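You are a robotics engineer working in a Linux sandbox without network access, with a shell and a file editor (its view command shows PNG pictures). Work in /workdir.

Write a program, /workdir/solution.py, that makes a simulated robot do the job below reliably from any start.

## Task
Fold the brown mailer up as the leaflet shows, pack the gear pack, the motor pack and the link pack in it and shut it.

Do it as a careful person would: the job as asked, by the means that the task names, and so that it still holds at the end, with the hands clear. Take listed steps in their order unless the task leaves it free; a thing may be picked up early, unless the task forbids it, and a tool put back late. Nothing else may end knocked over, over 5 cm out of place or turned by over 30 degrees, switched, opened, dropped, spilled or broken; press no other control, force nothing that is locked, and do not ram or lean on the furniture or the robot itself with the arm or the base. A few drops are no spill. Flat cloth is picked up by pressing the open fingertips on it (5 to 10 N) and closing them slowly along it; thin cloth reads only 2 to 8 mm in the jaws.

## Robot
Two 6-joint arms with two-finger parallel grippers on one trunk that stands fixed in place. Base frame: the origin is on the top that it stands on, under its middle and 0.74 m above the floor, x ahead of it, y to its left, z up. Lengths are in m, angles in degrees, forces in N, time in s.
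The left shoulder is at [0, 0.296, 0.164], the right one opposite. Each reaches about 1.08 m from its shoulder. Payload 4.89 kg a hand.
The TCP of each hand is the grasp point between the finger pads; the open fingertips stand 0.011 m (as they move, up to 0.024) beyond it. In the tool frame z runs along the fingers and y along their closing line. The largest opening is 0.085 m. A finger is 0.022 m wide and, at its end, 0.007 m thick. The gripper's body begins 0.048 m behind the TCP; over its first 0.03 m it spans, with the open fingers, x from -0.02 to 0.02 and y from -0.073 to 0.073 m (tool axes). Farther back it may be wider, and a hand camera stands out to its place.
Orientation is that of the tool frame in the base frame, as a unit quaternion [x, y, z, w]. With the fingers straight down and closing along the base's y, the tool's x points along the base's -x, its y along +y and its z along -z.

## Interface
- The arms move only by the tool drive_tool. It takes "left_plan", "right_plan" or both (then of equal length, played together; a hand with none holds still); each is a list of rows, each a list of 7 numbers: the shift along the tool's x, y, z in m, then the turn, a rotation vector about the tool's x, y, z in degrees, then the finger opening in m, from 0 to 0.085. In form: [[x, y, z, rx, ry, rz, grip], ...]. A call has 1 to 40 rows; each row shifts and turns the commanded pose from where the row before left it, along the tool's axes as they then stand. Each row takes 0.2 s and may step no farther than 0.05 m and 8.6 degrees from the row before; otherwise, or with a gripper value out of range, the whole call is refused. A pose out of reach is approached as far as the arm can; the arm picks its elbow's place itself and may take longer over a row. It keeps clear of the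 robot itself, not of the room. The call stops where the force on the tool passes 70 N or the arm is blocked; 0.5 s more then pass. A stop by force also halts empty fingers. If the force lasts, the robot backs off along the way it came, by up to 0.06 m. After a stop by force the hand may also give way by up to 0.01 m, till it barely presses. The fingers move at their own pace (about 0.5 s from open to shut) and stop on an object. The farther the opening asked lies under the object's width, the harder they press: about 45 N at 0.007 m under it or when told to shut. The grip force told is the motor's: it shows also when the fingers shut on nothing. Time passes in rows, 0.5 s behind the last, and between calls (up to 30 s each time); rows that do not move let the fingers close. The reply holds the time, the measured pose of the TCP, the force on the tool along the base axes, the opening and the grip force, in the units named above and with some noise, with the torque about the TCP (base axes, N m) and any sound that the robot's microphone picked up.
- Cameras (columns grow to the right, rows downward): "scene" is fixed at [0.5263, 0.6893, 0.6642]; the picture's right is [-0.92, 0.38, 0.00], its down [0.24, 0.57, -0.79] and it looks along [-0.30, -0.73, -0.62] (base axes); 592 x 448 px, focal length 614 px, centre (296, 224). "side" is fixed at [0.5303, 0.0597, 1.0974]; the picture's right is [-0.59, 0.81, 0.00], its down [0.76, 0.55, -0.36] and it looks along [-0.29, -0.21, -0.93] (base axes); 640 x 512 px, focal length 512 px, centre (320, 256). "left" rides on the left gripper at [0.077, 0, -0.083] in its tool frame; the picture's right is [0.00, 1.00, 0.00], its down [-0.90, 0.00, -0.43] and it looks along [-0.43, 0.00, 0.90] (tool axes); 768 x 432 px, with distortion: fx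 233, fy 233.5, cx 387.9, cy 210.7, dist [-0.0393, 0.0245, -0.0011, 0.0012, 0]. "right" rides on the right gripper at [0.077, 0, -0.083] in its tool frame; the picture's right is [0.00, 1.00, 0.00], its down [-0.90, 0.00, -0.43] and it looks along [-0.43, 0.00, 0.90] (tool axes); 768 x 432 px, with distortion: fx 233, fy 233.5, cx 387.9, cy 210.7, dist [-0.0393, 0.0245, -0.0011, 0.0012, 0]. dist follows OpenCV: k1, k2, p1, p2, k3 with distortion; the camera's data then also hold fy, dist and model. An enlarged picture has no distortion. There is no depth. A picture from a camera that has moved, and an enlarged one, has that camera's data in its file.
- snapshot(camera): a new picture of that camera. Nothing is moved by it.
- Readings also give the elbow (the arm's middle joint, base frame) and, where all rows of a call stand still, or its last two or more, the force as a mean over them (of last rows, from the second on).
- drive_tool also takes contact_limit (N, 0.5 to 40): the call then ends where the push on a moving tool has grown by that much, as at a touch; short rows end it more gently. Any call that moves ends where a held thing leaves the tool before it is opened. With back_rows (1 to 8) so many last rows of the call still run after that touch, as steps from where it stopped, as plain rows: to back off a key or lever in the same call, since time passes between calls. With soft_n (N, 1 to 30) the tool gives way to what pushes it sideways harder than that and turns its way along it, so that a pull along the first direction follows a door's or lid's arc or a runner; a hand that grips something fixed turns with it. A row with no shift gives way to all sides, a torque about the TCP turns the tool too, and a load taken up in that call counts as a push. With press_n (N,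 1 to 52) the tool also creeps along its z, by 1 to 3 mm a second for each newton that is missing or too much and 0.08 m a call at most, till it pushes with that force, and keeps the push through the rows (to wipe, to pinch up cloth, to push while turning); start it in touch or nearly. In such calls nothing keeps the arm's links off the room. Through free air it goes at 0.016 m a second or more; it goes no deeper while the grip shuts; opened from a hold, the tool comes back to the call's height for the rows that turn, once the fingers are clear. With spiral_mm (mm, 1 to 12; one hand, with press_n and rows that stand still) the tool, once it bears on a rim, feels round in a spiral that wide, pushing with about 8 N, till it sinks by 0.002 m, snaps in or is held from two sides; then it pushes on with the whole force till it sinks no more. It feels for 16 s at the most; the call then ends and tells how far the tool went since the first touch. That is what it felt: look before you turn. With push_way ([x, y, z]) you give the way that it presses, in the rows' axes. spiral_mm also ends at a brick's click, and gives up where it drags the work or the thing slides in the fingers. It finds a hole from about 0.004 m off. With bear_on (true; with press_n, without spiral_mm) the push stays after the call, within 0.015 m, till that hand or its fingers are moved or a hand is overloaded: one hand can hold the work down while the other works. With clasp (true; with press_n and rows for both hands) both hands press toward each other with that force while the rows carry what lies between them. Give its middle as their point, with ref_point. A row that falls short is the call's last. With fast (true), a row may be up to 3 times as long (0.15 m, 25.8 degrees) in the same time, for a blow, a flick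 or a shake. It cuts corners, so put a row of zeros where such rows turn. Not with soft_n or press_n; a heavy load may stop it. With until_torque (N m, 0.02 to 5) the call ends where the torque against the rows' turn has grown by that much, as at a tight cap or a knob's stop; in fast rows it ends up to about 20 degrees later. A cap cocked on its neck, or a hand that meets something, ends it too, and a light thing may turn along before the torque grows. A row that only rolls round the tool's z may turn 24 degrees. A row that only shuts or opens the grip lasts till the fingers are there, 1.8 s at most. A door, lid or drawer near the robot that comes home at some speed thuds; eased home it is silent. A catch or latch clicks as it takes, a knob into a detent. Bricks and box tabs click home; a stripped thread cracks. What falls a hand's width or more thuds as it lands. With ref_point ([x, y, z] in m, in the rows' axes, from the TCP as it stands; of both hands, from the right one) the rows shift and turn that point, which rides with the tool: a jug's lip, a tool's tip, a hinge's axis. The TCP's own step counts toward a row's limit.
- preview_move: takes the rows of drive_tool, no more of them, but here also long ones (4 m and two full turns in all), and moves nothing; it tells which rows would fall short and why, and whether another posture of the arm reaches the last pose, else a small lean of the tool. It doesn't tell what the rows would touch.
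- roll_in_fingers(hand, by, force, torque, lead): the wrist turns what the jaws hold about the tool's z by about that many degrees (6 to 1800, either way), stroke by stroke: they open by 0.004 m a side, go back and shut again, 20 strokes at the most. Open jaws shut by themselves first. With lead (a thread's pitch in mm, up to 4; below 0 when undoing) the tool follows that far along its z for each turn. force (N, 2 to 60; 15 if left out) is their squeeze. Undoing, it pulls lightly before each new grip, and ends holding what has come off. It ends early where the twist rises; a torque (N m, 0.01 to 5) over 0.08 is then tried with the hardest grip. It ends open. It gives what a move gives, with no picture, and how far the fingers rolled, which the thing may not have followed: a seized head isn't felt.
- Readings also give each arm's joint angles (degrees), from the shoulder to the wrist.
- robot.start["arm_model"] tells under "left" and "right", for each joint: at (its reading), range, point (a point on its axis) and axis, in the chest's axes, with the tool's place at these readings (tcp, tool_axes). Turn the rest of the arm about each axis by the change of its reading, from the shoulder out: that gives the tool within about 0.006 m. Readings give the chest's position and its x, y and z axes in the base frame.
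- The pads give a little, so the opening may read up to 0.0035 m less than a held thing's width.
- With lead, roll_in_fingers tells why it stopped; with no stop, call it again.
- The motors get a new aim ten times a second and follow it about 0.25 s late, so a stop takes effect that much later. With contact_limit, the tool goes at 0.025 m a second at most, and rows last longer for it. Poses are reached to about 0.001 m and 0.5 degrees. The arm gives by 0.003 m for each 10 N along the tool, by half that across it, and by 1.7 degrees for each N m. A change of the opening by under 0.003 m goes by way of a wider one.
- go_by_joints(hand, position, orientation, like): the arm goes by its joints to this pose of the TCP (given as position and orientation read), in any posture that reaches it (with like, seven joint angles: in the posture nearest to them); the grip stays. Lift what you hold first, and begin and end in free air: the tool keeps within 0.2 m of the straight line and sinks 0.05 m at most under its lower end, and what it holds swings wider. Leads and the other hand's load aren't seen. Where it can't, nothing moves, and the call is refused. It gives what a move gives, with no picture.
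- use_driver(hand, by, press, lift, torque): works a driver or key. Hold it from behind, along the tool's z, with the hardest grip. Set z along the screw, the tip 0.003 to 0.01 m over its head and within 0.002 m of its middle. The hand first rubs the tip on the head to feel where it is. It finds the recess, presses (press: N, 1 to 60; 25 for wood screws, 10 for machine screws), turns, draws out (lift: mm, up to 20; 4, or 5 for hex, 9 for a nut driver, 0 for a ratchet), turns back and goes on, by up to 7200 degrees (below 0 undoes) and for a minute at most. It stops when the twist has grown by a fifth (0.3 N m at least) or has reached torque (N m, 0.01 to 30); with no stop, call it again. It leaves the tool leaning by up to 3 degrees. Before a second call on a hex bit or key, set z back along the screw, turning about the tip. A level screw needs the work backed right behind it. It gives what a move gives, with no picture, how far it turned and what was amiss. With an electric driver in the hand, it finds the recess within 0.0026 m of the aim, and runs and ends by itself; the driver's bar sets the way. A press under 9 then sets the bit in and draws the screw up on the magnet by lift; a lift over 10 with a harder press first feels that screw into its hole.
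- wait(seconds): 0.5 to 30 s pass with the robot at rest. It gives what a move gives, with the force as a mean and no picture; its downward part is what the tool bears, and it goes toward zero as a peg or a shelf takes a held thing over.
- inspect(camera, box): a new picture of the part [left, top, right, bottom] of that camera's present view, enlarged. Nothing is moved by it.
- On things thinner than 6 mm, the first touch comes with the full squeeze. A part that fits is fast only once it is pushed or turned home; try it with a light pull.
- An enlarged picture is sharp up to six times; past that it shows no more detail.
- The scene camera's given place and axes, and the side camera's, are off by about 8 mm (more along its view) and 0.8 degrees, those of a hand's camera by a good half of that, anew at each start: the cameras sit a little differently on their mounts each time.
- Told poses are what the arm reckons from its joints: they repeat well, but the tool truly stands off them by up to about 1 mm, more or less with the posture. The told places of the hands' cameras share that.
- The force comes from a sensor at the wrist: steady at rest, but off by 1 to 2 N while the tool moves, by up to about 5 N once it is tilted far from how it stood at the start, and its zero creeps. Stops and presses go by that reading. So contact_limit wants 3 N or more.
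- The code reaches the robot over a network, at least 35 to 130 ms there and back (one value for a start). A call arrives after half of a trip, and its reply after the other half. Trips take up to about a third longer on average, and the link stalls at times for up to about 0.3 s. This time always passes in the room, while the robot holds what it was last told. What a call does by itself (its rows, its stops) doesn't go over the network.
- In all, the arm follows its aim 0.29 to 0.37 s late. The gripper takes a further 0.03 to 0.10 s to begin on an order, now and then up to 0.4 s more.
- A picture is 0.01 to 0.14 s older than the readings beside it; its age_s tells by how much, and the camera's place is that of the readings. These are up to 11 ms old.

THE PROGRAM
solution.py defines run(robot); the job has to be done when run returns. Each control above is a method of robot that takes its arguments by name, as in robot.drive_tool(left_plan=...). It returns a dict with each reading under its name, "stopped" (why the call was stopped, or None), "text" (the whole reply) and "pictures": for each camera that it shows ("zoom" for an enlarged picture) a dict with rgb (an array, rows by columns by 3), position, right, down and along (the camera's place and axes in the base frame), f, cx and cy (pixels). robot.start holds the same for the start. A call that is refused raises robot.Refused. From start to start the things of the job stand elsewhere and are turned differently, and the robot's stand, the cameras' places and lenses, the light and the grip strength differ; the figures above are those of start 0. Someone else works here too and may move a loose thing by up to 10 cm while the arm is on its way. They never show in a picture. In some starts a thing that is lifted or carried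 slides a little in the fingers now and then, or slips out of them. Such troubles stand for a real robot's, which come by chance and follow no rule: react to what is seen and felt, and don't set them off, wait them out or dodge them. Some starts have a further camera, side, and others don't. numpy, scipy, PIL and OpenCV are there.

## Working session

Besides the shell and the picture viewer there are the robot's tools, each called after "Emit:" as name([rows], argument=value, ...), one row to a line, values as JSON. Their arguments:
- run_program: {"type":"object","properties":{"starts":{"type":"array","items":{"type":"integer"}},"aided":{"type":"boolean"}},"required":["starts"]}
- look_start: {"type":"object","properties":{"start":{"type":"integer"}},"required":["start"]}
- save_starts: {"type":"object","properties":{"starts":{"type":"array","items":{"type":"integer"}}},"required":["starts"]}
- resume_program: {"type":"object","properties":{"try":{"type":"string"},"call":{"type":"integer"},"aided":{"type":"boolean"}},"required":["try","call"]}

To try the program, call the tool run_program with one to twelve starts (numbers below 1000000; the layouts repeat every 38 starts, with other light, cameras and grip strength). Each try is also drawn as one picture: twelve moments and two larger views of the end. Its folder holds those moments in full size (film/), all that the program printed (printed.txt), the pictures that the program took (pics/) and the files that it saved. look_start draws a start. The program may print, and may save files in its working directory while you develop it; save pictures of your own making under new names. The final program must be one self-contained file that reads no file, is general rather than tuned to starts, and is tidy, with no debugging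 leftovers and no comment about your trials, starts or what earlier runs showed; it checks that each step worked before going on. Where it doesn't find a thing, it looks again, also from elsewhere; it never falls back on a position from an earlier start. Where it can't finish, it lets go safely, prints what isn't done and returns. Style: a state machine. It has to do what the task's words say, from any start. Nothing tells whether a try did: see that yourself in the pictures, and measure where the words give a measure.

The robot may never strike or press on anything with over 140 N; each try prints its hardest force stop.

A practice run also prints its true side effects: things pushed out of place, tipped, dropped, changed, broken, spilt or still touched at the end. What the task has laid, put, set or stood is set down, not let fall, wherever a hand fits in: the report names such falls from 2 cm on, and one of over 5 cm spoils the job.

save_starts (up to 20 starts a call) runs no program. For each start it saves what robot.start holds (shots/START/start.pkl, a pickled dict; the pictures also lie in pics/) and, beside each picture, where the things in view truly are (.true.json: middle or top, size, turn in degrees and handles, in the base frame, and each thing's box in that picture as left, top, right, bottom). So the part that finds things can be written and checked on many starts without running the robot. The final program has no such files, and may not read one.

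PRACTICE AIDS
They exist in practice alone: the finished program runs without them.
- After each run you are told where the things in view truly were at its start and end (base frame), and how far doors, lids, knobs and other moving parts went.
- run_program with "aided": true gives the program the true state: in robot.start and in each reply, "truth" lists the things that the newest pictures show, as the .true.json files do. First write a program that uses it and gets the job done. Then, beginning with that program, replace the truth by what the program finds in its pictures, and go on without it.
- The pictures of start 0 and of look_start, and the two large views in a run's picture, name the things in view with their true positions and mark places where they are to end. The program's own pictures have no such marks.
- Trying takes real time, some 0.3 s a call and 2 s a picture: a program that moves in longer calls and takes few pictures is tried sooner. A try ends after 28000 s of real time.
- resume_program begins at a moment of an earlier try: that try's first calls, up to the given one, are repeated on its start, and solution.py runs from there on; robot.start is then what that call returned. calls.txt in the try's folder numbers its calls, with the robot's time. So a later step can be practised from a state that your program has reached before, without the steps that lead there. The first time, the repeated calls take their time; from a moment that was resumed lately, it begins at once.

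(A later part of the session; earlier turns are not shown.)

View /tmp/s.png

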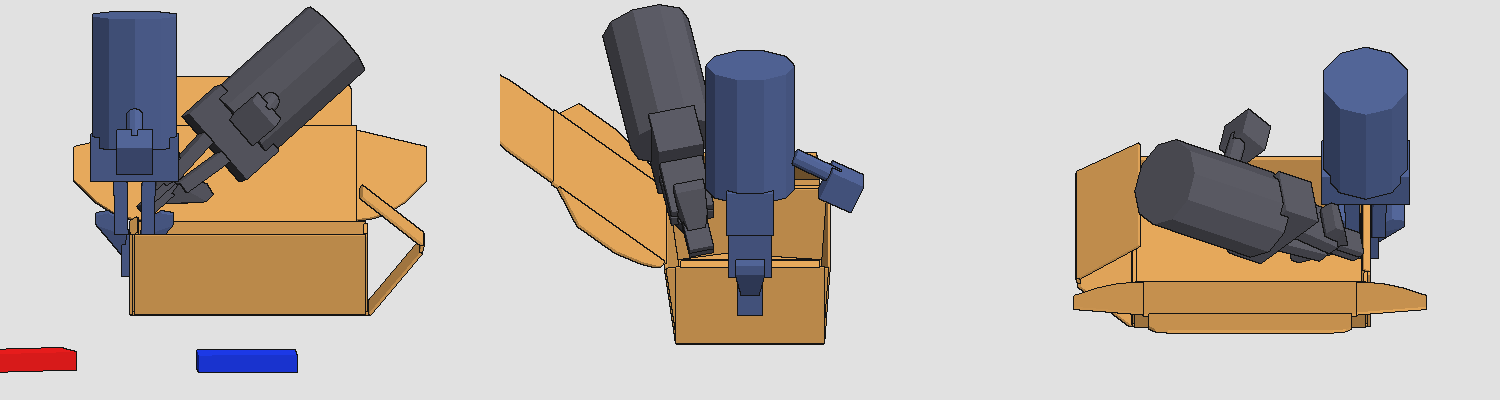

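```bash
cd /workdir && ls dev dev/parts runs && cat dev/e2.py && cat dev/parts/d_fold.py
```

```text
dev:
aid.py
build
e.py
e2.py
e_full.py
lib0.py
loc.py
p
parts
sim.py

dev/parts:
a_head.py
b_rig.py
c_model.py
d_fold.py

runs:
003_start16
004_start6
005_start6
006_start6
007_start6
008_start6
009_start6
010_start6
011_start6
012_start19
012_start34
013_start19
013_start32
013_start34
014_start19
014_start32
014_start34

def run(robot):
    spy=Spy(robot); rig=Rig(spy); F=Folder(rig); F.box=box=spy.frame()
    rig.aim['left']=rig.aim['left']._replace(grip=4)
    try:
        F.let_go('right',110)
        def B(z,x=101.5): 
            P=box.pose((-x,44,z),-Y,0,(48,14)); 
            low=P.R@(np.sign(-P.R[2,:])*(11,7,0))
            return shifted(P,-low*(0,1,1))
        rig.move('right',B(110,40),turn=100,speed=200,fast=True)
        rig.move('right',B(90))
        rig.move('right',B(72),contact_limit=5,speed=10)
        for f in(15,30,48):
            rig.press('right',f); print(rig.reading['text'][:150].split('t:')[0])
        rig.move('left',rig.aim['left']._replace(grip=11),rest=3)
        rig.press('right',48)
        rig.move('left',rig.aim['left']._replace(grip=4),rest=3)
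        print([ (k,v) for k,v in rig.reading.items() if not k.startswith(('left','right','chest','truth','text','pict'))])
        F.let_go('right',100); rig.move('right',B(110,40))
        rig.move('left',shifted(rig.aim['left']._replace(grip=26),box.R@(3,0,0)),rest=3)
        F.let_go('left')
        spy.snapshot(camera='left'); spy.snapshot(camera='right')
    except Trouble as e: print('TROUBLE',e)
    quiet()
# ---------------------------------------------------------------- folding

class Folder:
    """The strokes that fold the mailer. `box` is where the mailer was last seen."""

    SETTING_ROWS = 22

    # For each angle of an ear: the hand's lean outward and backward, the bearing of its camera, and
    # its tip's height and distance from the crease. A push high up would tip the ear's wall.
    EAR_STROKES = {
        1: ((10, 52, 10, -90, 17, 50), (50, 44, 6, -90, 16, 48), (90, 40, 3, -90, 15, 43),
            (125, 36, -3, -90, 14, 45), (152, 28, -16, -80, 12, 50)),
        -1: ((-45, -11, -11, -115, 22, 50), (0, -3, -15, -90, 17, 50), (45, 10, -11, -45, 16, 50),
             (90, 15, 0, 0, 16, 50), (125, 13, 11, 24, 14, 50), (152, 8, 20, 36, 11, 50))}

    def __init__(self, rig):
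        self.rig, self.box = rig, None

    def hand(self, side):
        """The hand that is nearer to this side of the mailer."""
        return HANDS[int(side * self.box.R[1, 0] < 0)]

    def hold_down(self, hand, pose, force=30, over=150):
        self.rig.travel({hand: shifted(pose, 30 * Z)}, over)
        self.rig.move(hand, shifted(pose, 2 * Z))
        self.rig.press(hand, force)
        if self.rig.force(hand)[2] < force / 2 or abs(self.rig.pose(hand).p[2] - pose.p[2]) > 6:
            raise Trouble('the holding hand does not bear on the card')

    def let_go(self, hand, height=150):
        self.rig.take_stock(hand)
        aim = self.rig.aim[hand]
        self.rig.move(hand, shifted(aim, max(height - aim.p[2], 10) * Z), speed=200)

    def rub_up(self, hand, rim, inward, camera, radius):
        """Find the rim of a flat panel with the side of a fingertip, rub it up and let it go.

        The panel is left with enough of a crease for the fingertip to get under it.
        """
        rig, box = self.rig, self.box

        def at(point):
            return box.pose(point, camera, edge=inward)

        rig.move(hand, at(rim - 7 * inward + 5 * Z))
        rig.move(hand, at(rim - 7 * inward - 2 * Z), speed=8, contact_limit=4)
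        level = box.tip(rig.pose(hand))[2] * Z
        for _ in range(3):
            rig.move(hand, at(rim + 5 * inward + level), speed=8, contact_limit=7)
            touch = box.tip(rig.pose(hand), edge=inward)
            rig.move(hand, at(touch + 2 * inward), speed=10)
            if (box.tip(rig.pose(hand), edge=inward) - touch) @ inward < 0.9 and self.push(hand, inward) > 2.5:
                break
            level = level + 0.2 * Z
        else:
            raise Trouble('the fingertip met no rim')
        arc = [touch + (np.interp(a, (0, 6, 30), (2, 3, 3.4)) + radius * (1 - cos(a))) * inward + radius * sin(a) * Z
               for a in np.linspace(0, 52, 14)]
        rig.move(hand, *map(at, arc), speed=50, flow=True, rest=5)
        held = self.push(hand, inward) > 1.5
        rig.move(hand, at(arc[-1] - 45 * inward), at(rim - 20 * inward + 14 * Z))
        return held

    def push(self, hand, way):
        """How hard a hand pushes along a direction of the mailer's frame."""
        return -self.rig.force(hand) @ self.box.R @ way

    def scoop(self, hinge, inward, camera, radius):
        """Poses that bring a leaning fingertip under a raised rim and on to the panel's face."""
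        def at(angle, tilt, depth, back=0):
            rim = hinge - (radius * cos(angle) + 1.5 * sin(angle) + back) * inward + radius * sin(angle) * Z
            return self.box.pose(rim + depth * (sin(tilt) * inward - cos(tilt) * Z), camera, 0,
                                 -tilt * inward[:2], edge=inward)

        return [at(20, 24, 14, 18), at(20, 24, 14), at(35, 35, 17), at(50, 40, 19)]

    def wall_point(self, end, x, angle, radius=58):
        """A point on the outside of the front or back wall when that is folded so far."""
        return vec(x, end * (HALF_WIDTH + radius * cos(angle) + 1.5 * sin(angle)),
                   1.5 + radius * sin(angle) - 1.5 * cos(angle))

    def crease_wall(self, hand, at):
        """Push a wall nearly flat on the floor, give the crease time to set and let it come back."""
        self.rig.move(hand, *map(at, np.linspace(70, 169, 16)), speed=60, flow=True, rest=self.SETTING_ROWS)
        bore = self.push(hand, -Z) > 3
        self.rig.move(hand, *map(at, np.linspace(169, 72, 12)), speed=80, flow=True)
        if not bore:
            raise Trouble('the wall got away from the fingertip')

    def raise_front(self, side):
        rig, box, hand = self.rig, self.box, self.hand(side)
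        self.hold_down(other(hand), box.pose((-side * 60, 66, 3), -side * X, 85, (-side * 6, 0), edge=-side * X), 40)
        hinge = vec(side * 45, -HALF_WIDTH, 0)
        rig.travel({hand: box.pose(hinge + (0, -DEPTH - 20, 40), Y)}, 120)
        self.rub_up(hand, hinge - DEPTH * Y, Y, Y, DEPTH)
        rig.move(hand, *self.scoop(hinge, Y, Y, DEPTH), speed=60)
        self.crease_wall(hand, lambda angle: box.pose(self.wall_point(-1, hinge[0], angle, 55), Y, 0,
                                                      (0, np.interp(angle, (70, 150), (-38, -4))), edge=Y))
        self.let_go(hand)

    @staticmethod
    def wall_grip(box, side, grip=0):
        return box.pose((side * 78, -HALF_WIDTH, 48), side * X, grip, (side * 8, 0))

    def slide(self, side, route):
        """Take the mailer by its front wall and slide it through these frames."""
        rig, hand = self.rig, HANDS[int(side * route[-1].R[1, 0] < 0)]
        ready = self.wall_grip(self.box, side, 36)
        rig.travel({hand: shifted(ready, 45 * Z)}, 120)
        rig.move(hand, ready)
        rig.move(hand, ready._replace(grip=0), rest=1)
        if not 0.8 < rig.pose(hand).grip < 6:
            raise Trouble('the fingers did not close on the front wall')
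        rig.move(hand, *[self.wall_grip(frame, side) for frame in route], speed=120, flow=True)
        self.box = route[-1]
        return hand

    def hold_front(self, side):
        """Hold the floor down just behind the front wall, clear of the back wall's sweep."""
        self.hold_down(self.hand(side), self.box.pose((side * 48, -39, 3), -Y, 60), 35)

    def raise_back(self, side):
        rig, box, hand = self.rig, self.box, self.hand(side)

        def under(y, z, tilt=60, x=35, swing=0):
            return box.pose((side * x, y, z), (side * cos(swing), -sin(swing), 0), 0,
                            tilt * vec(side * sin(swing), cos(swing)), edge=-Y)

        def at(angle):
            return under(*self.wall_point(1, 0, angle)[1:], np.interp(angle, (70, 150), (78, 42)))

        rig.travel({hand: under(305, 40, 66, 118, 55)}, 130)
        rig.move(hand, under(305, -80, 66, 118, 55), under(280, -80, 66, 62, 55), speed=200)
        rig.move(hand, under(268, 0, 72, 60, 55), under(250, 60, 82, 58, 50), under(222, 102, 88, 52, 35),
                 under(200, 88, 88, 45, 15), under(160, 60, 86, 38, 5), under(122, 42, 80), at(70), flow=True)
        self.crease_wall(hand, at)
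        rig.move(hand, under(200, 55, 78, 60), under(230, 60, 78, 250), speed=200)
        rig.move(hand, box.pose((side * 280, 150, 90), side * X, 0, (0, 35)),
                 box.pose((side * 250, 0, 110), vec(side, -1, 0)), speed=300, turn=100, fast=True, flow=True)

    def hold_floor(self, side):
        """Hold the floor down between the walls, out of the way of work on the other side."""
        self.hold_down(self.hand(side), self.box.pose((side * 66, 0, 3), side * X, 30, (side * 5, 0), edge=side * X))

    def ear_pose(self, side, end, angle):
        angles, *columns = np.transpose(self.EAR_STROKES[end])
        out, back, camera, height, radius = (np.interp(angle, angles, column) for column in columns)
        ear = vec(side * cos(angle), -end * sin(angle), 0)
        pose = self.box.pose(vec(side * 105, end * HALF_WIDTH, height) + radius * ear,
                             (side * cos(camera), sin(camera), 0), 0, (side * out, back))
        face = self.box.R @ (side * sin(angle), end * cos(angle), 0)
        return shifted(pose, face * (1.5 + np.abs(face @ pose.R) @ (11, 7, 0)))

    def fold_ear(self, side, end, goal=152):
        rig, box, hand = self.rig, self.box, self.hand(side)
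        start = -30 if end > 0 else -62
        stroke = [self.ear_pose(side, end, angle) for angle in np.linspace(start, goal, 24)]
        if end > 0:
            entry = [shifted(stroke[0], box.R @ (side * x, 38, z)) for x, z in ((50, 10), (0, 0))]
        else:
            entry = [shifted(stroke[0], z * Z) for z in (55, 0)]
        rig.travel({hand: entry[0]}, 110)
        rig.move(hand, entry[1], speed=150)
        for k in range(0,24,4): rig.move(hand, *stroke[k:k+4], speed=70, flow=True) #DEV
        rig.move(hand, stroke[-1], rest=self.SETTING_ROWS-8)
        rig.move(hand, *stroke[:10:-1], shifted(stroke[11], box.R @ (side * 15, -15 * (end > 0), 70)), flow=True)

    @staticmethod
    def strip_point(side, outer, fold, reach):
        """A point on the inner wall, `reach` from its crease, at these angles of the strip."""
        run = [(DEPTH, outer), (6.7, outer + fold / 4), (reach, outer + fold), (1.5, outer + fold - 90)]
        return vec(side * (HALF_LENGTH + sum(length * cos(a) for length, a in run)), 0,
                   1.5 + sum(length * sin(a) for length, a in run))

    def crease_inner(self, side):
        """Bend the inner wall up a little. The outer is pinned, or the strip would buckle."""
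        rig, box, hand, inward = self.rig, self.box, self.hand(side), -side * X
        edge = vec(side * 259, 10, 0)
        rig.travel({hand: box.pose(edge - 15 * inward + 40 * Z, -inward)}, 110)
        self.hold_down(other(hand), box.pose((side * 150, 0, 3), inward, 60, (-side * 11, 0), edge=inward), 35, 110)
        self.rub_up(hand, edge, inward, -inward, 73)

    def raise_side(self, side):
        """Bring the outer wall upright by a push low on the inner one, and let it come half way back."""
        rig, box, hand, inward = self.rig, self.box, self.hand(side), -side * X

        def at(outer, fold, reach, tilt):
            return box.pose(self.strip_point(side, outer, fold, reach), -inward, 0, (side * tilt, 0), edge=inward)

        rig.move(hand, *self.scoop(vec(side * 186, 0, 0), inward, -inward, 73), at(0, 72, 50, 40), at(0, 74, 37, 38),
                 speed=60)
        rig.move(hand, *[at(a, 72, 37, 38 - a / 3.5) for a in np.linspace(8, 86, 9)], speed=70, flow=True, rest=10)
        rig.move(hand, at(75, 62, 37, 14), at(58, 46, 37, 18), at(40, 28, 37, 22), at(30, 20, 37, 24), flow=True)

    def roll_side(self, side):
        """One finger wipes the inner wall over while the other backs the outer; then they close."""
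        rig, box, hand, inward = self.rig, self.box, self.hand(side), -side * X

        def pushing(outer, fold, reach, tilt, grip):
            point = self.strip_point(side, outer, fold, reach) + 7 * vec(side * cos(tilt), 0, -sin(tilt))
            point[2] += 7 * sin(max(outer + fold + tilt - 180, 0))
            return box.pose(point, -Y, grip, (side * tilt, 0), jaw=inward)

        def backing(outer, radius, tilt, grip):
            point = (side * (HALF_LENGTH + radius * cos(outer) + 2 * sin(outer)), 0, radius * sin(outer) - 2 * cos(outer))
            return box.pose(point, -Y, grip, (side * tilt, 0), jaw=-inward)

        rig.move(hand, pushing(32, 22, 42, 36, 52), turn=110, fast=True)
        rig.move(hand, pushing(45, 34, 41, 40, 52), pushing(58, 52, 41, 42, 52), pushing(68, 72, 41, 42, 52),
                 backing(74, 52, 40, 52), backing(82, 52, 32, 52), backing(90, 52, 24, 52), speed=70, flow=True)
        rig.move(hand, backing(90, 44, 14, 48), backing(90, 33, 0, 40), speed=40)
        rig.move(hand, *[backing(90, 31, 0, grip) for grip in range(36, 11, -4)])
        rig.move(hand, box.pose((side * 105, 0, 31), -Y, 4), rest=2)
        rig.move(hand, box.pose((side * 102, 0, 31), -Y, 26))
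        self.let_go(hand)
```

```bash
cd /workdir && cat dev/parts/a_head.py dev/parts/b_rig.py dev/parts/c_model.py dev/aid.py dev/e.py
```

```text
"""Fold a roll-end mailer, put three packs in it and shut it.

The job is a state machine (class Job). One hand holds the card down while the other
bends each crease so far past square that it springs back to where it belongs.

Lengths are in mm and angles in degrees, except in the calls to the robot. The mailer's
frame has its origin under the middle of its floor, x along the hinge of the lid, y toward
the lid and z up. A `side` is the sign of x in that frame and an `end` the sign of y.
"""
import re
from collections import namedtuple
from itertools import combinations, product

import cv2
import numpy as np
from scipy.ndimage import map_coordinates
from scipy.spatial.transform import Rotation

HANDS = ('left', 'right')
X, Y, Z = np.eye(3)

Pose = namedtuple('Pose', 'p R grip')


class Trouble(Exception):
    """A step did not go as it should."""


# ---------------------------------------------------------------- geometry

def sin(angle):
    return np.sin(np.radians(angle))


def cos(angle):
    return np.cos(np.radians(angle))


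def bearing(x, y):
    return np.degrees(np.arctan2(y, x))


def wrap(angle, period=360):
    return (angle + period / 2) % period - period / 2


def vec(*parts):
    return np.array(parts, float)


def unit(v):
    return np.asarray(v, float) / np.linalg.norm(v)


def rot(axis, angle):
    return Rotation.from_rotvec(unit(axis) * angle, degrees=True).as_matrix()


def turn_between(R0, R1):
    """The rotation vector from R0 to R1, in the axes of R0."""
    return Rotation.from_matrix(R0.T @ R1).as_rotvec(degrees=True)


def blend(a, b, share):
    part = Rotation.from_rotvec(turn_between(a.R, b.R) * share, degrees=True).as_matrix()
    return Pose(a.p + (b.p - a.p) * share, a.R @ part, a.grip + (b.grip - a.grip) * share)


def shifted(pose, by):
    return pose._replace(p=pose.p + by)


def other(hand):
    return HANDS[hand == 'left']


def finger_reach(grip):
    """How far the fingertips stand beyond the TCP at this opening."""
    return np.interp(grip, (0, 15, 30, 50, 70, 85), (23.9, 24.2, 23.4, 20.6, 16.0, 10.7))


class Frame:
    """A place and heading on the table, in which poses of the fingertips are given."""

    def __init__(self, x, y, yaw):
        self.origin, self.yaw, self.R = vec(x, y, 0), yaw, rot(Z, yaw)

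    def to_base(self, points):
        return np.asarray(points, float) @ self.R.T + self.origin

    def to_local(self, points):
        return (points - self.origin) @ self.R

    def pose(self, tip, camera, grip=0, lean=(0, 0), edge=None, jaw=None):
        """The pose that puts the fingertips at `tip`.

        The wrist leans from upright toward `lean` by that vector's length, and the hand's
        camera stands out toward `camera`. The point meant is the middle between the tips,
        or their rim toward `edge`, or the inside of the one finger that lies toward `jaw`.
        """
        tilt = np.hypot(*lean)
        along = -(rot((-lean[1], lean[0], 0), tilt) @ Z if tilt else Z)
        across = unit(np.cross(along, camera))
        R = self.R @ np.column_stack([np.cross(across, along), across, along])
        return Pose(self.to_base(tip) - R @ self._on_tip(R, grip, edge, jaw), R, grip)

    def tip(self, pose, edge=None, jaw=None):
        """Where the fingertips of a pose are, in this frame."""
        return self.to_local(pose.p + pose.R @ self._on_tip(pose.R, pose.grip, edge, jaw))

    def _on_tip(self, R, grip, edge, jaw):
        point = Z * finger_reach(grip)
        if edge is not None:
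            point += np.clip(4 * R.T @ self.R @ unit(edge), -1, 1) * (11, 7, 0)
        if jaw is not None:
            point[1] = np.sign(R[:, 1] @ self.R @ jaw) * grip / 2
        return point


# ---------------------------------------------------------------- arms

def segment_gap(a, b):
    """The clearance between two capsules, each given as (end, end, radius)."""
    u, v, w = a[1] - a[0], b[1] - b[0], a[0] - b[0]
    uu, uv, vv, uw, vw = u @ u, u @ v, v @ v, u @ w, v @ w
    s = min(max((uv * vw - vv * uw) / (uu * vv - uv * uv + 1e-6), 0), 1)
    t = min(max((uv * s + vw) / vv, 0), 1)
    s = min(max((uv * t - uw) / uu, 0), 1)
    return np.linalg.norm(w + s * u - t * v) - a[2] - b[2]


class Arm:
    """The kinematics of one arm, from the model that the robot gives."""

    JOINTS = [0, 1, 3, 4, 5, 6]
    WRIST = 240
    MAST = ((vec(0, 0, 0), vec(0, 0, 800), 25), (vec(-50, 0, 85), vec(50, 0, 85), 30),
            (vec(0, 0, 0), vec(0, 0, 20), 50))

    def __init__(self, model, chest):
        self.at = np.array(model['at'])[self.JOINTS]
        self.limits = np.array(model['range'])[self.JOINTS]
        self.points = (np.array(model['point'])[self.JOINTS] + chest) * 1000
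        self.axes = np.array([unit(model['axis'][j]) for j in self.JOINTS])
        self.tcp = (np.array(model['tcp']) + chest) * 1000
        self.tool = Rotation.from_matrix(np.array(model['tool_axes']).T).as_matrix()

    def forward(self, joints):
        """The tool's place and axes, and a point on and the axis of each joint."""
        R, t, points, axes = np.eye(3), np.zeros(3), [], []
        turns = Rotation.from_rotvec(self.axes * (joints - self.at)[:, None], degrees=True)
        for point, axis, turn in zip(self.points, self.axes, turns.as_matrix()):
            points.append(R @ point + t)
            axes.append(R @ axis)
            t, R = t + R @ (point - turn @ point), R @ turn
        return R @ self.tcp + t, R @ self.tool, np.array(points), np.array(axes)

    def inverse(self, pose, joints=None):
        """The joints for a pose, with the elbow up and the wrist over the hand; or None."""
        wrist = pose.p - self.WRIST * pose.R[:, 2]
        if joints is None:
            away = wrist - self.points[0]
            heading = wrap(self.at[0] - bearing(*away[:2]) + bearing(*(self.tcp - self.points[0])[:2]))
            joints = vec(heading, 0, 120, 120, 90, heading)
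            twist = self.forward(joints)[1].T @ pose.R
            roll = bearing(twist[0, 0] + twist[1, 1], twist[1, 0] - twist[0, 1])
            joints[5] += roll * np.sign(self.axes[5] @ self.tool[:, 2])
        for _ in range(30):
            p, R, points, axes = self.forward(joints)
            p = p - self.WRIST * R[:, 2]
            miss = np.r_[(wrist - p) / 1000, Rotation.from_matrix(pose.R @ R.T).as_rotvec()]
            if np.abs(miss).max() < 3e-4:
                return np.r_[joints[:5], wrap(joints[5])]
            J = np.vstack([np.cross(axes, p - points).T / 1000, axes.T])
            step = np.degrees(J.T @ np.linalg.solve(J @ J.T + 1e-5 * np.eye(6), miss))
            joints = joints + step * min(1, 20 / np.abs(step).max())
        return None

    def links(self, joints):
        """Capsules round the foot, shoulder, upper arm, elbow, forearm, wrist and hand."""
        p, R, at, _ = self.forward(joints)
        out, along = unit(at[1] - at[0]), R[:, 2]
        elbow = at[2] + out * ((at[1] - at[2]) @ out)
        wrist = at[5] + along * ((at[4] - at[5]) @ along)
        return [(at[0] * (1, 1, 0), at[0], 70), (at[0], at[1] + 15 * out, 60), (at[1], elbow, 50),
                (elbow + 15 * out, at[2], 60), (at[2], at[3], 42),
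                (at[3] - 25 * unit(at[4] - at[3]), at[4], 42),
                (at[4] - 25 * unit(wrist - at[4]), wrist, 42),
                (wrist - 25 * along, p - 110 * along, 42),
                (p + R @ (80, 0, -96), p + R @ (40, 0, -120), 20),
                (p + R @ (0, -40, -60), p + R @ (0, 40, -60), 20)]

    def room(self, joints):
        """How far a posture is from trouble: the least clearance, in mm or degrees."""
        if joints is None:
            return -100.0
        links = self.links(joints)
        gaps = [segment_gap(a, b) for a, b in product(links[4:], self.MAST)]
        gaps += [segment_gap(a, b) for a, b in product(links[5:], links[:3])]
        gaps += [segment_gap(a, links[4]) for a in links[7:]]
        gaps += [min(a[2], b[2]) - radius for a, b, radius in links[4:7]]
        return min(*gaps, 20 + 2 * np.min(np.c_[joints - self.limits[:, 0], self.limits[:, 1] - joints]))


class Rig:
    """Both arms: turns lists of poses into rows and keeps the newest readings."""

    ROW_TIME = 0.2

    def __init__(self, robot):
        self.robot, self.reading = robot, robot.start
        chest = np.array(robot.start['chest position'])
        self.arms = {hand: Arm(robot.start['arm_model'][hand], chest) for hand in HANDS}
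        self.aim = {hand: self.pose(hand) for hand in HANDS}
        self.loaded = set()
        self.clicks = 0

    def pose(self, hand):
        return Pose(np.array(self.reading[hand + '_position']) * 1000,
                    Rotation.from_quat(self.reading[hand + '_orientation']).as_matrix(),
                    float(np.clip(self.reading[hand + '_width'] * 1000, 0, 85)))

    def force(self, hand):
        return np.array(self.reading[hand + '_ft_force'])

    def joints(self, hand):
        return np.array(self.reading[hand + '_joint angles'])[Arm.JOINTS]

    def move(self, hand, *poses, **options):
        """Take one hand through the poses; see `drive`."""
        return self.drive({hand: poses}, **options)

    def drive(self, ways, speed=100, turn=40, flow=False, rest=0, **options):
        """Take the hands through their poses; True where a contact limit ended the move.

        With `flow` the poses are samples of one curve, else each is a corner.
        """
        steps = {hand: self._steps(self.aim[hand], poses, speed, turn, flow, options.get('fast'))
                 for hand, poses in ways.items()}
        count = max(map(len, steps.values())) + rest
        steps = {hand: way + way[-1:] * (count - len(way)) for hand, way in steps.items()}
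        done = restarts = 0
        while done < count:
            stop = self._send({hand: way[done:done + 40] for hand, way in steps.items()}, options)
            if not stop:
                done += 40
            elif 'as much as was asked' in stop:
                return True
            elif 'left the tool' in stop and not self.loaded & set(ways) and restarts < 4:
                row = re.search(r'row (\d+)', stop)
                ahead = done + (int(row.group(1)) - 1 if row else 0)
                joins = {hand: self._steps(self.aim[hand], [way[ahead]], speed, turn, False, False)
                         for hand, way in steps.items()}
                longest = max(map(len, joins.values()))
                steps = {hand: way + way[-1:] * (longest - len(way)) + steps[hand][ahead + 1:]
                         for hand, way in joins.items()}
                done, count, restarts = 0, count - ahead - 1 + longest, restarts + 1
            else:
                raise Trouble(stop)
        for hand in filter(self._astray, ways):
            goal = self.aim[hand]
            self.take_stock(hand)
            if self._send({hand: self._steps(self.aim[hand], [goal], 60, 30, False, False)[:40]}, {}) \
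                    or self._astray(hand):
                self.take_stock(hand)
                raise Trouble(f'the {hand} hand fell short of its aim')
        return False

    def _astray(self, hand):
        """Whether a hand is farther from its aim than the load on it explains."""
        pose, aim, load = self.pose(hand), self.aim[hand], np.linalg.norm(self.force(hand))
        return (np.linalg.norm(pose.p - aim.p) > 2.8 + 0.6 * load
                or np.linalg.norm(turn_between(pose.R, aim.R)) > 1.5 + 0.15 * load)

    def take_stock(self, hand):
        """Reckon the next move from where the hand is, not from where it was sent."""
        self.aim[hand] = self.pose(hand)._replace(grip=self.aim[hand].grip)

    def travel(self, goals, over):
        """Go through free air: up to the height `over`, across, and down to the goals."""
        ways = {}
        for hand, goal in goals.items():
            arm, start = self.arms[hand], self.aim[hand]
            first, last = self.joints(hand), arm.inverse(goal)
            if last is None:
                raise Trouble(f'a pose is out of the {hand} arm\'s reach')
            a, b = (vec(*pose.p[:2], max(pose.p[2], over)) for pose in (start, goal))
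            count = int(max(np.linalg.norm(b - a) / 70, np.abs(last - first).max() / 15,
                            np.linalg.norm(turn_between(start.R, goal.R)) / 15)) + 1
            ways[hand] = [start._replace(p=a)]
            ways[hand] += [Pose(a + (b - a) * share, arm.forward(first + (last - first) * share)[1], goal.grip)
                           for share in np.arange(1, count) / count]
            ways[hand] += [goal._replace(p=b), goal]
        self.drive(ways, speed=360, turn=110, fast=True)

    def press(self, hand, force, way=-Z):
        """Push with this force and keep pushing while the other hand works."""
        self.move(hand, self.aim[hand], rest=4, press_n=force, bear_on=True,
                  push_way=[float(part) for part in self.aim[hand].R.T @ way])

    def _steps(self, start, poses, speed, turn, flow, pause):
        """One pose for each row of a move."""
        corners = [start, *poses]
        rows = [max(np.linalg.norm(b.p - a.p) / speed, np.linalg.norm(turn_between(a.R, b.R)) / turn,
                    abs(b.grip - a.grip) / 500, 1e-6) / self.ROW_TIME for a, b in zip(corners, corners[1:])]
        steps = []
        if flow:
            marks = np.r_[0, np.cumsum(rows)]
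            for mark in np.linspace(0, marks[-1], int(np.ceil(marks[-1])) + 1)[1:]:
                k = min(np.searchsorted(marks, mark) - 1, len(rows) - 1)
                steps.append(blend(corners[k], corners[k + 1], (mark - marks[k]) / rows[k]))
        else:
            heading = np.zeros(3)
            for a, b, length in zip(corners, corners[1:], rows):
                if length < 1e-3:
                    continue
                count, way = int(np.ceil(length)), b.p - a.p
                if pause and heading @ way < 0.8 * np.linalg.norm(heading) * np.linalg.norm(way):
                    steps.append(a)
                steps += [blend(a, b, k / count) for k in range(1, count + 1)]
                heading = way
        grip, final = start.grip, poses[-1].grip
        for k, step in enumerate(steps):
            # The gripper opens wider on its way whenever it is told a change of under 3 mm.
            wanted = final if abs(step.grip - final) < 3.2 else step.grip
            grip = wanted if abs(wanted - grip) >= 3.2 else grip
            steps[k] = step._replace(grip=grip)
        return steps or [start]

    def _send(self, steps, options):
        plans, aims = {}, dict(self.aim)
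        for hand, way in steps.items():
            plans[hand + '_plan'] = [
                [float(x) for x in (*a.R.T @ (b.p - a.p) / 1000, *turn_between(a.R, b.R), b.grip / 1000)]
                for a, b in zip([self.aim[hand], *way], way)]
            aims[hand] = way[-1]
        try:
            self.reading = self.robot.drive_tool(**plans, **options)
        except self.robot.Refused as refusal:
            raise Trouble(f'a move was refused: {refusal}') from refusal
        self.aim = aims
        self.clicks += 'click' in self.reading['text']
        if self.reading['stopped'] or 'press_n' in options:
            for hand in steps:
                self.take_stock(hand)
        return self.reading['stopped']


# ---------------------------------------------------------------- the mailer

HALF_LENGTH, HALF_WIDTH, DEPTH = 108.3, 66.5, 73.0
LID_LENGTH = 129.0


np.set_printoptions(precision=1,suppress=True,linewidth=220)
class Spy:
    """dev wrapper: keeps truth, logs every call"""
    def __init__(s,robot,log=True):
        s.r=robot; s.start=robot.start; s.Refused=robot.Refused; s.T={}; s.log=log; s.n=0; s.shown={}; s.note(robot.start); s.after=None
    def note(s,r):
        for t in r.get('truth') or []: s.T[t['name'].replace('brown mailer ','')]=t
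        return r
    def frame(s,n='brown mailer'):
        m=s.T[n]; return Frame(m['centre'][0]*1000,m['centre'][1]*1000,m['yaw'])
    def state(s):
        out=[]
        for n,t in s.T.items():
            if 'now' in t:
                if abs(t['now']-s.shown.get(n,0))>0.7: s.shown[n]=t['now']; out.append(''.join(w[0] for w in n.split()).upper()+f"={t['now']:.0f}")
            elif 'tilt' in t and n.endswith(('mailer','pack')):
                k=(*[round(c*1000) for c in t['centre']],round(t['yaw']),t['tilt'])
                if k!=s.shown.get(n): s.shown[n]=k; out.append(n[:5]+str(k).replace(' ',''))
        return ' '.join(out)
    def drive_tool(s,**k):
        r=s.note(s.r.drive_tool(**k)); s.n+=1
        if s.log:
            import sys
            f=sys._getframe(1)
            while f.f_code.co_name in('_send','drive','move','travel','press'): f=f.f_back
            B=s.frame() if 'brown mailer' in s.T else Frame(0,0,0); txt=''
            for h in HANDS:
                if h+'_plan' in k:
                    P=Pose(np.array(r[h+'_position'])*1000,Rotation.from_quat(r[h+'_orientation']).as_matrix(),r[h+'_width']*1000)
                    txt+=f" {h[0].upper()}({','.join('%.1f'%v for v in B.tip(P))}) F({','.join('%.0f'%v for v in np.array(r[h+'_ft_force'])@B.R)}) w{P.grip:.0f}"
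            st=r['stopped'] or ''; st='TOUCH' if 'as much as' in st else st[:90]
            snd=' '.join(l for l in r['text'].split('\n') if re.search('click|thud|sound|hear|crack',l))[-100:]
            print(f"{s.n} {r['t']:.0f}s {f.f_code.co_name}{txt} {st} {snd} | {s.state()}")
        if s.after: s.after()
        return r
    def __getattr__(s,n):
        def f(**k):
            s.n+=1; return s.note(getattr(s.r,n)(**k))
        return f
def quiet(): print(' '*2600)

def stage1(spy,rig,F):
    rig.travel({'left':F.box.pose((120,-160,150),Y)},150)
    F.raise_front(1)
    F.let_go('right',120)
    W=Frame(0,0,0)
    rig.travel({'left':W.pose((330,330,200),-X)},200)
    F.box=b=spy.frame(); c0=b.to_base((0,57,0)); c1=vec(325+57,0,0)
    route=[]
    for k in np.linspace(0,1,30):
        yaw=b.yaw+(270-b.yaw)*k; c=c0+(c1-c0)*min(1,4*k); o=c-rot(Z,yaw)@(0,57,0); route.append(Frame(o[0],o[1],yaw))
    h=F.slide(1,route)
    F.box=spy.frame()
    F.hold_front(-1)
    rig.move(h,rig.aim[h]._replace(grip=30)); F.let_go(h)
    F.box=spy.frame()
    F.raise_back(1)
def hold(spy,rig,F,side):
    F.box=spy.frame(); F.let_go(F.hand(side),110); F.hold_floor(side); F.box=spy.frame()
def away(spy,rig,F,side):
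    h=F.hand(side); F.let_go(h,110); rig.travel({h:F.box.pose((side*230,-20,110),vec(side,-1,0))},110)
def ears(spy,rig,F,side):
    hold(spy,rig,F,-side)
    F.fold_ear(side,-1); F.fold_ear(side,1)
def sides(spy,rig,F,side):
    F.let_go(F.hand(-side),110); F.box=spy.frame(); F.crease_inner(side); hold(spy,rig,F,-side); F.raise_side(side)
def stage2(spy,rig,F):
    ears(spy,rig,F,1); away(spy,rig,F,-1); ears(spy,rig,F,-1)
def stage3(spy,rig,F):
    sides(spy,rig,F,-1); away(spy,rig,F,1); F.let_go('left',170); sides(spy,rig,F,1); F.roll_side(1)
    F.let_go('left',170); rig.travel({'left':F.box.pose((-215,0,66),-X,0,(-24,0))},170); hold(spy,rig,F,1); F.roll_side(-1)
def run(robot):
    spy=Spy(robot); rig=Rig(spy); F=Folder(rig); F.box=spy.frame()
    try:
        stage1(spy,rig,F); stage2(spy,rig,F); stage3(spy,rig,F)
        away(spy,rig,F,1)
    except Trouble as e: print('TROUBLE',e)
    quiet()
```

Emit:
resume_program(try="014_start19", call=150, aided=true)

```text
start 19: the program ran to its end; ended at 316 s after 18 calls; force stops 0; side effects: none; picture: runs/015_start19/film.png
truly, at the start (base frame, m): brown mailer middle [0.294, 0.0, 0.002], turned 101.0 degrees; gear pack middle [0.261, -0.406, 0.008], turned 73.0 degrees; brown mailer inside top [0.29, -0.001, 0.003], turned 101.0 degrees; motor pack middle [0.108, 0.204, 0.009], turned 45.0 degrees; link pack middle [0.272, 0.443, 0.008], turned 160.0 degrees; brown mailer left front ear middle [0.42, -0.113, 0.002], turned to -0.0 degrees (shut 90.0, open 0.0); brown mailer front wall middle [0.395, 0.02, 0.002], turned to 0.0 degrees (shut 90.0, open 0.0); brown mailer right front ear middle [0.368, 0.152, 0.002], turned to -0.0 degrees (shut 90.0, open 0.0); brown mailer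 left outer wall middle [0.322, -0.143, 0.002], turned to 0.0 degrees (shut 90.0, open 0.0); brown mailer left wall top middle [0.33, -0.182, 0.002], turned to 0.0 degrees (shut 90.0, open 0.0); brown mailer left inner wall middle [0.338, -0.22, 0.002], turned to 0.0 degrees (shut 90.0, open 0.0); brown mailer right inner wall middle [0.251, 0.22, 0.002], turned to 0.0 degrees (shut 90.0, open 0.0); brown mailer right wall top middle [0.258, 0.181, 0.002], turned to 0.0 degrees (shut 90.0, open 0.0); brown mailer right outer wall middle [0.266, 0.142, 0.002], turned to -0.0 degrees (shut 90.0, open 0.0)
truly, at the end (base frame, m): brown mailer middle [0.329, -0.003, 0.002], turned -90.0 degrees; gear pack middle [0.261, -0.406, 0.008], turned 73.0 degrees; brown mailer inside top [0.333, -0.003, 0.003], turned -90.0 degrees; motor pack middle [0.108, 0.204, 0.009], turned 45.0 degrees; link pack middle [0.272, 0.443, 0.008], turned 160.0 degrees; brown mailer left wall top middle [0.328, 0.102, 0.075], turned to 78.9 degrees (shut 90.0, open 0.0); brown mailer lid middle [0.453, -0.003, 0.115], turned to -44.9 degrees (shut 90.0, open 0.0); brown mailer back wall middle [0.399, -0.003, 0.038], turned to 84.1 degrees (shut 90.0, open 0.0); brown mailer left inner wall middle [0.328, 0.098, 0.04], turned to 100.5 degrees (shut 90.0, open 0.0); brown mailer left outer wall middle [0.328, 0.106, 0.038], turned to 89.7 degrees (shut 90.0, open 0.0); brown mailer left back ear middle [0.368, 0.102, 0.04], turned to 89.6 degrees (shut 90.0, open 0.0); brown mailer left front ear middle [0.289, 0.102, 0.039], turned to 89.6 degrees (shut 90.0, open 0.0); brown mailer left lid wing middle [0.453, 0.122, 0.116], turned to 0.1 degrees (shut 90.0, open 0.0); brown mailer front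 wall middle [0.259, -0.003, 0.038], turned to 85.7 degrees (shut 90.0, open 0.0); brown mailer tuck flap middle [0.529, -0.003, 0.177], turned to -1.0 degrees (shut 90.0, open 0.0); brown mailer right back ear middle [0.369, -0.11, 0.04], turned to 85.0 degrees (shut 90.0, open 0.0)
truly, parts that move: brown mailer left front ear turns from 90 (shut) to 0 (open) degrees: -0 at the start, -75.9 to 150.6 on the way, 89.6 at the end; brown mailer front wall turns from 90 (shut) to 0 (open) degrees: 0 at the start, 0 to 160.7 on the way, 85.7 at the end; brown mailer right front ear turns from 90 (shut) to 0 (open) degrees: -0 at the start, -75.9 to 150.4 on the way, 85.8 at the end; brown mailer left outer wall turns from 90 (shut) to 0 (open) degrees: 0 at the start, -0.1 to 90.8 on the way, 89.7 at the end; brown mailer left wall top turns from 90 (shut) to 0 (open) degrees: 0 at the start, 0 to 79.9 on the way, 78.9 at the end; brown mailer left inner wall turns from 90 (shut) to 0 (open) degrees: 0 at the start, -0.4 to 121.7 on the way, 100.5 at the end; brown mailer right inner wall turns from 90 (shut) to 0 (open) degrees: 0 at the start, -0.5 to 117.2 on the way, 65.6 at the end; brown mailer right wall top turns from 90 (shut) to 0 (open) degrees: 0 at the start, 0 to 55.9 on the way, 26.4 at the end
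```

```bash
cd /workdir && cat runs/015_start19/printed.txt | cut -c1-260 | grep -v '^ *$'
```

```text
1 293s let_go R(55.9,-0.7,76.7) F(-0,-0,0) w31   | brown(328,-3,2,-90,0) gear (261,-406,8,73,0) motor(108,204,9,45,0) link (272,443,8,160,0) LIW=121 LOW=90 LWT=58 LFE=90 LBE=90 RFE=86 RBE=85 ROW=50 FW=86 BW=82 RIW=66 RWT=26
2 294s let_go R(55.1,1.5,86.6) F(0,0,-0) w31   | 
3 296s run R(-42.7,44.5,115.6) F(-1,-2,0) w0   | L=-45 TF=-1
4 298s run R(-104.3,45.4,95.8) F(0,-1,-0) w0   | 
5 300s run R(-104.9,45.7,83.6) F(-3,-1,2) w0 TOUCH  | LWT=59
6 302s run R(-104.5,45.5,82.0) F(0,-2,14) w0   | LIW=120
7 303s run R(-104.7,45.9,81.6) F(1,-5,28) w0   | brown(328,-3,3,-90,1) LWT=60
8 305s run R(-104.2,46.1,80.9) F(1,-6,48) w0   | brown(328,-3,2,-90,0) LIW=116 LWT=63
9 306s run L(-105.4,0.4,31.4) F(-0,0,0) w11   | LIW=110 LWT=69 BW=83
10 308s run R(-104.1,46.6,80.4) F(1,-6,49) w0   | 
11 310s run L(-105.6,-0.5,31.4) F(-1,1,0) w10  heard: click, click | brown(329,-3,2,-90,0) LIW=100 LWT=80
[('stopped', None), ('t', 309.8), ('heard', 'click, click')]
12 311s let_go R(-104.2,45.7,79.5) F(2,-2,22) w0   | 
13 312s run R(-44.6,41.4,101.2) F(-0,-1,-0) w0   | 
14 313s run R(-43.1,43.7,116.8) F(-1,-1,-0) w0   | 
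15 315s run L(-102.7,-0.6,31.9) F(-0,0,0) w26   | LOW=90 LWT=79
16 316s let_go L(-102.7,-0.7,126.3) F(-0,1,0) w26   | 
```

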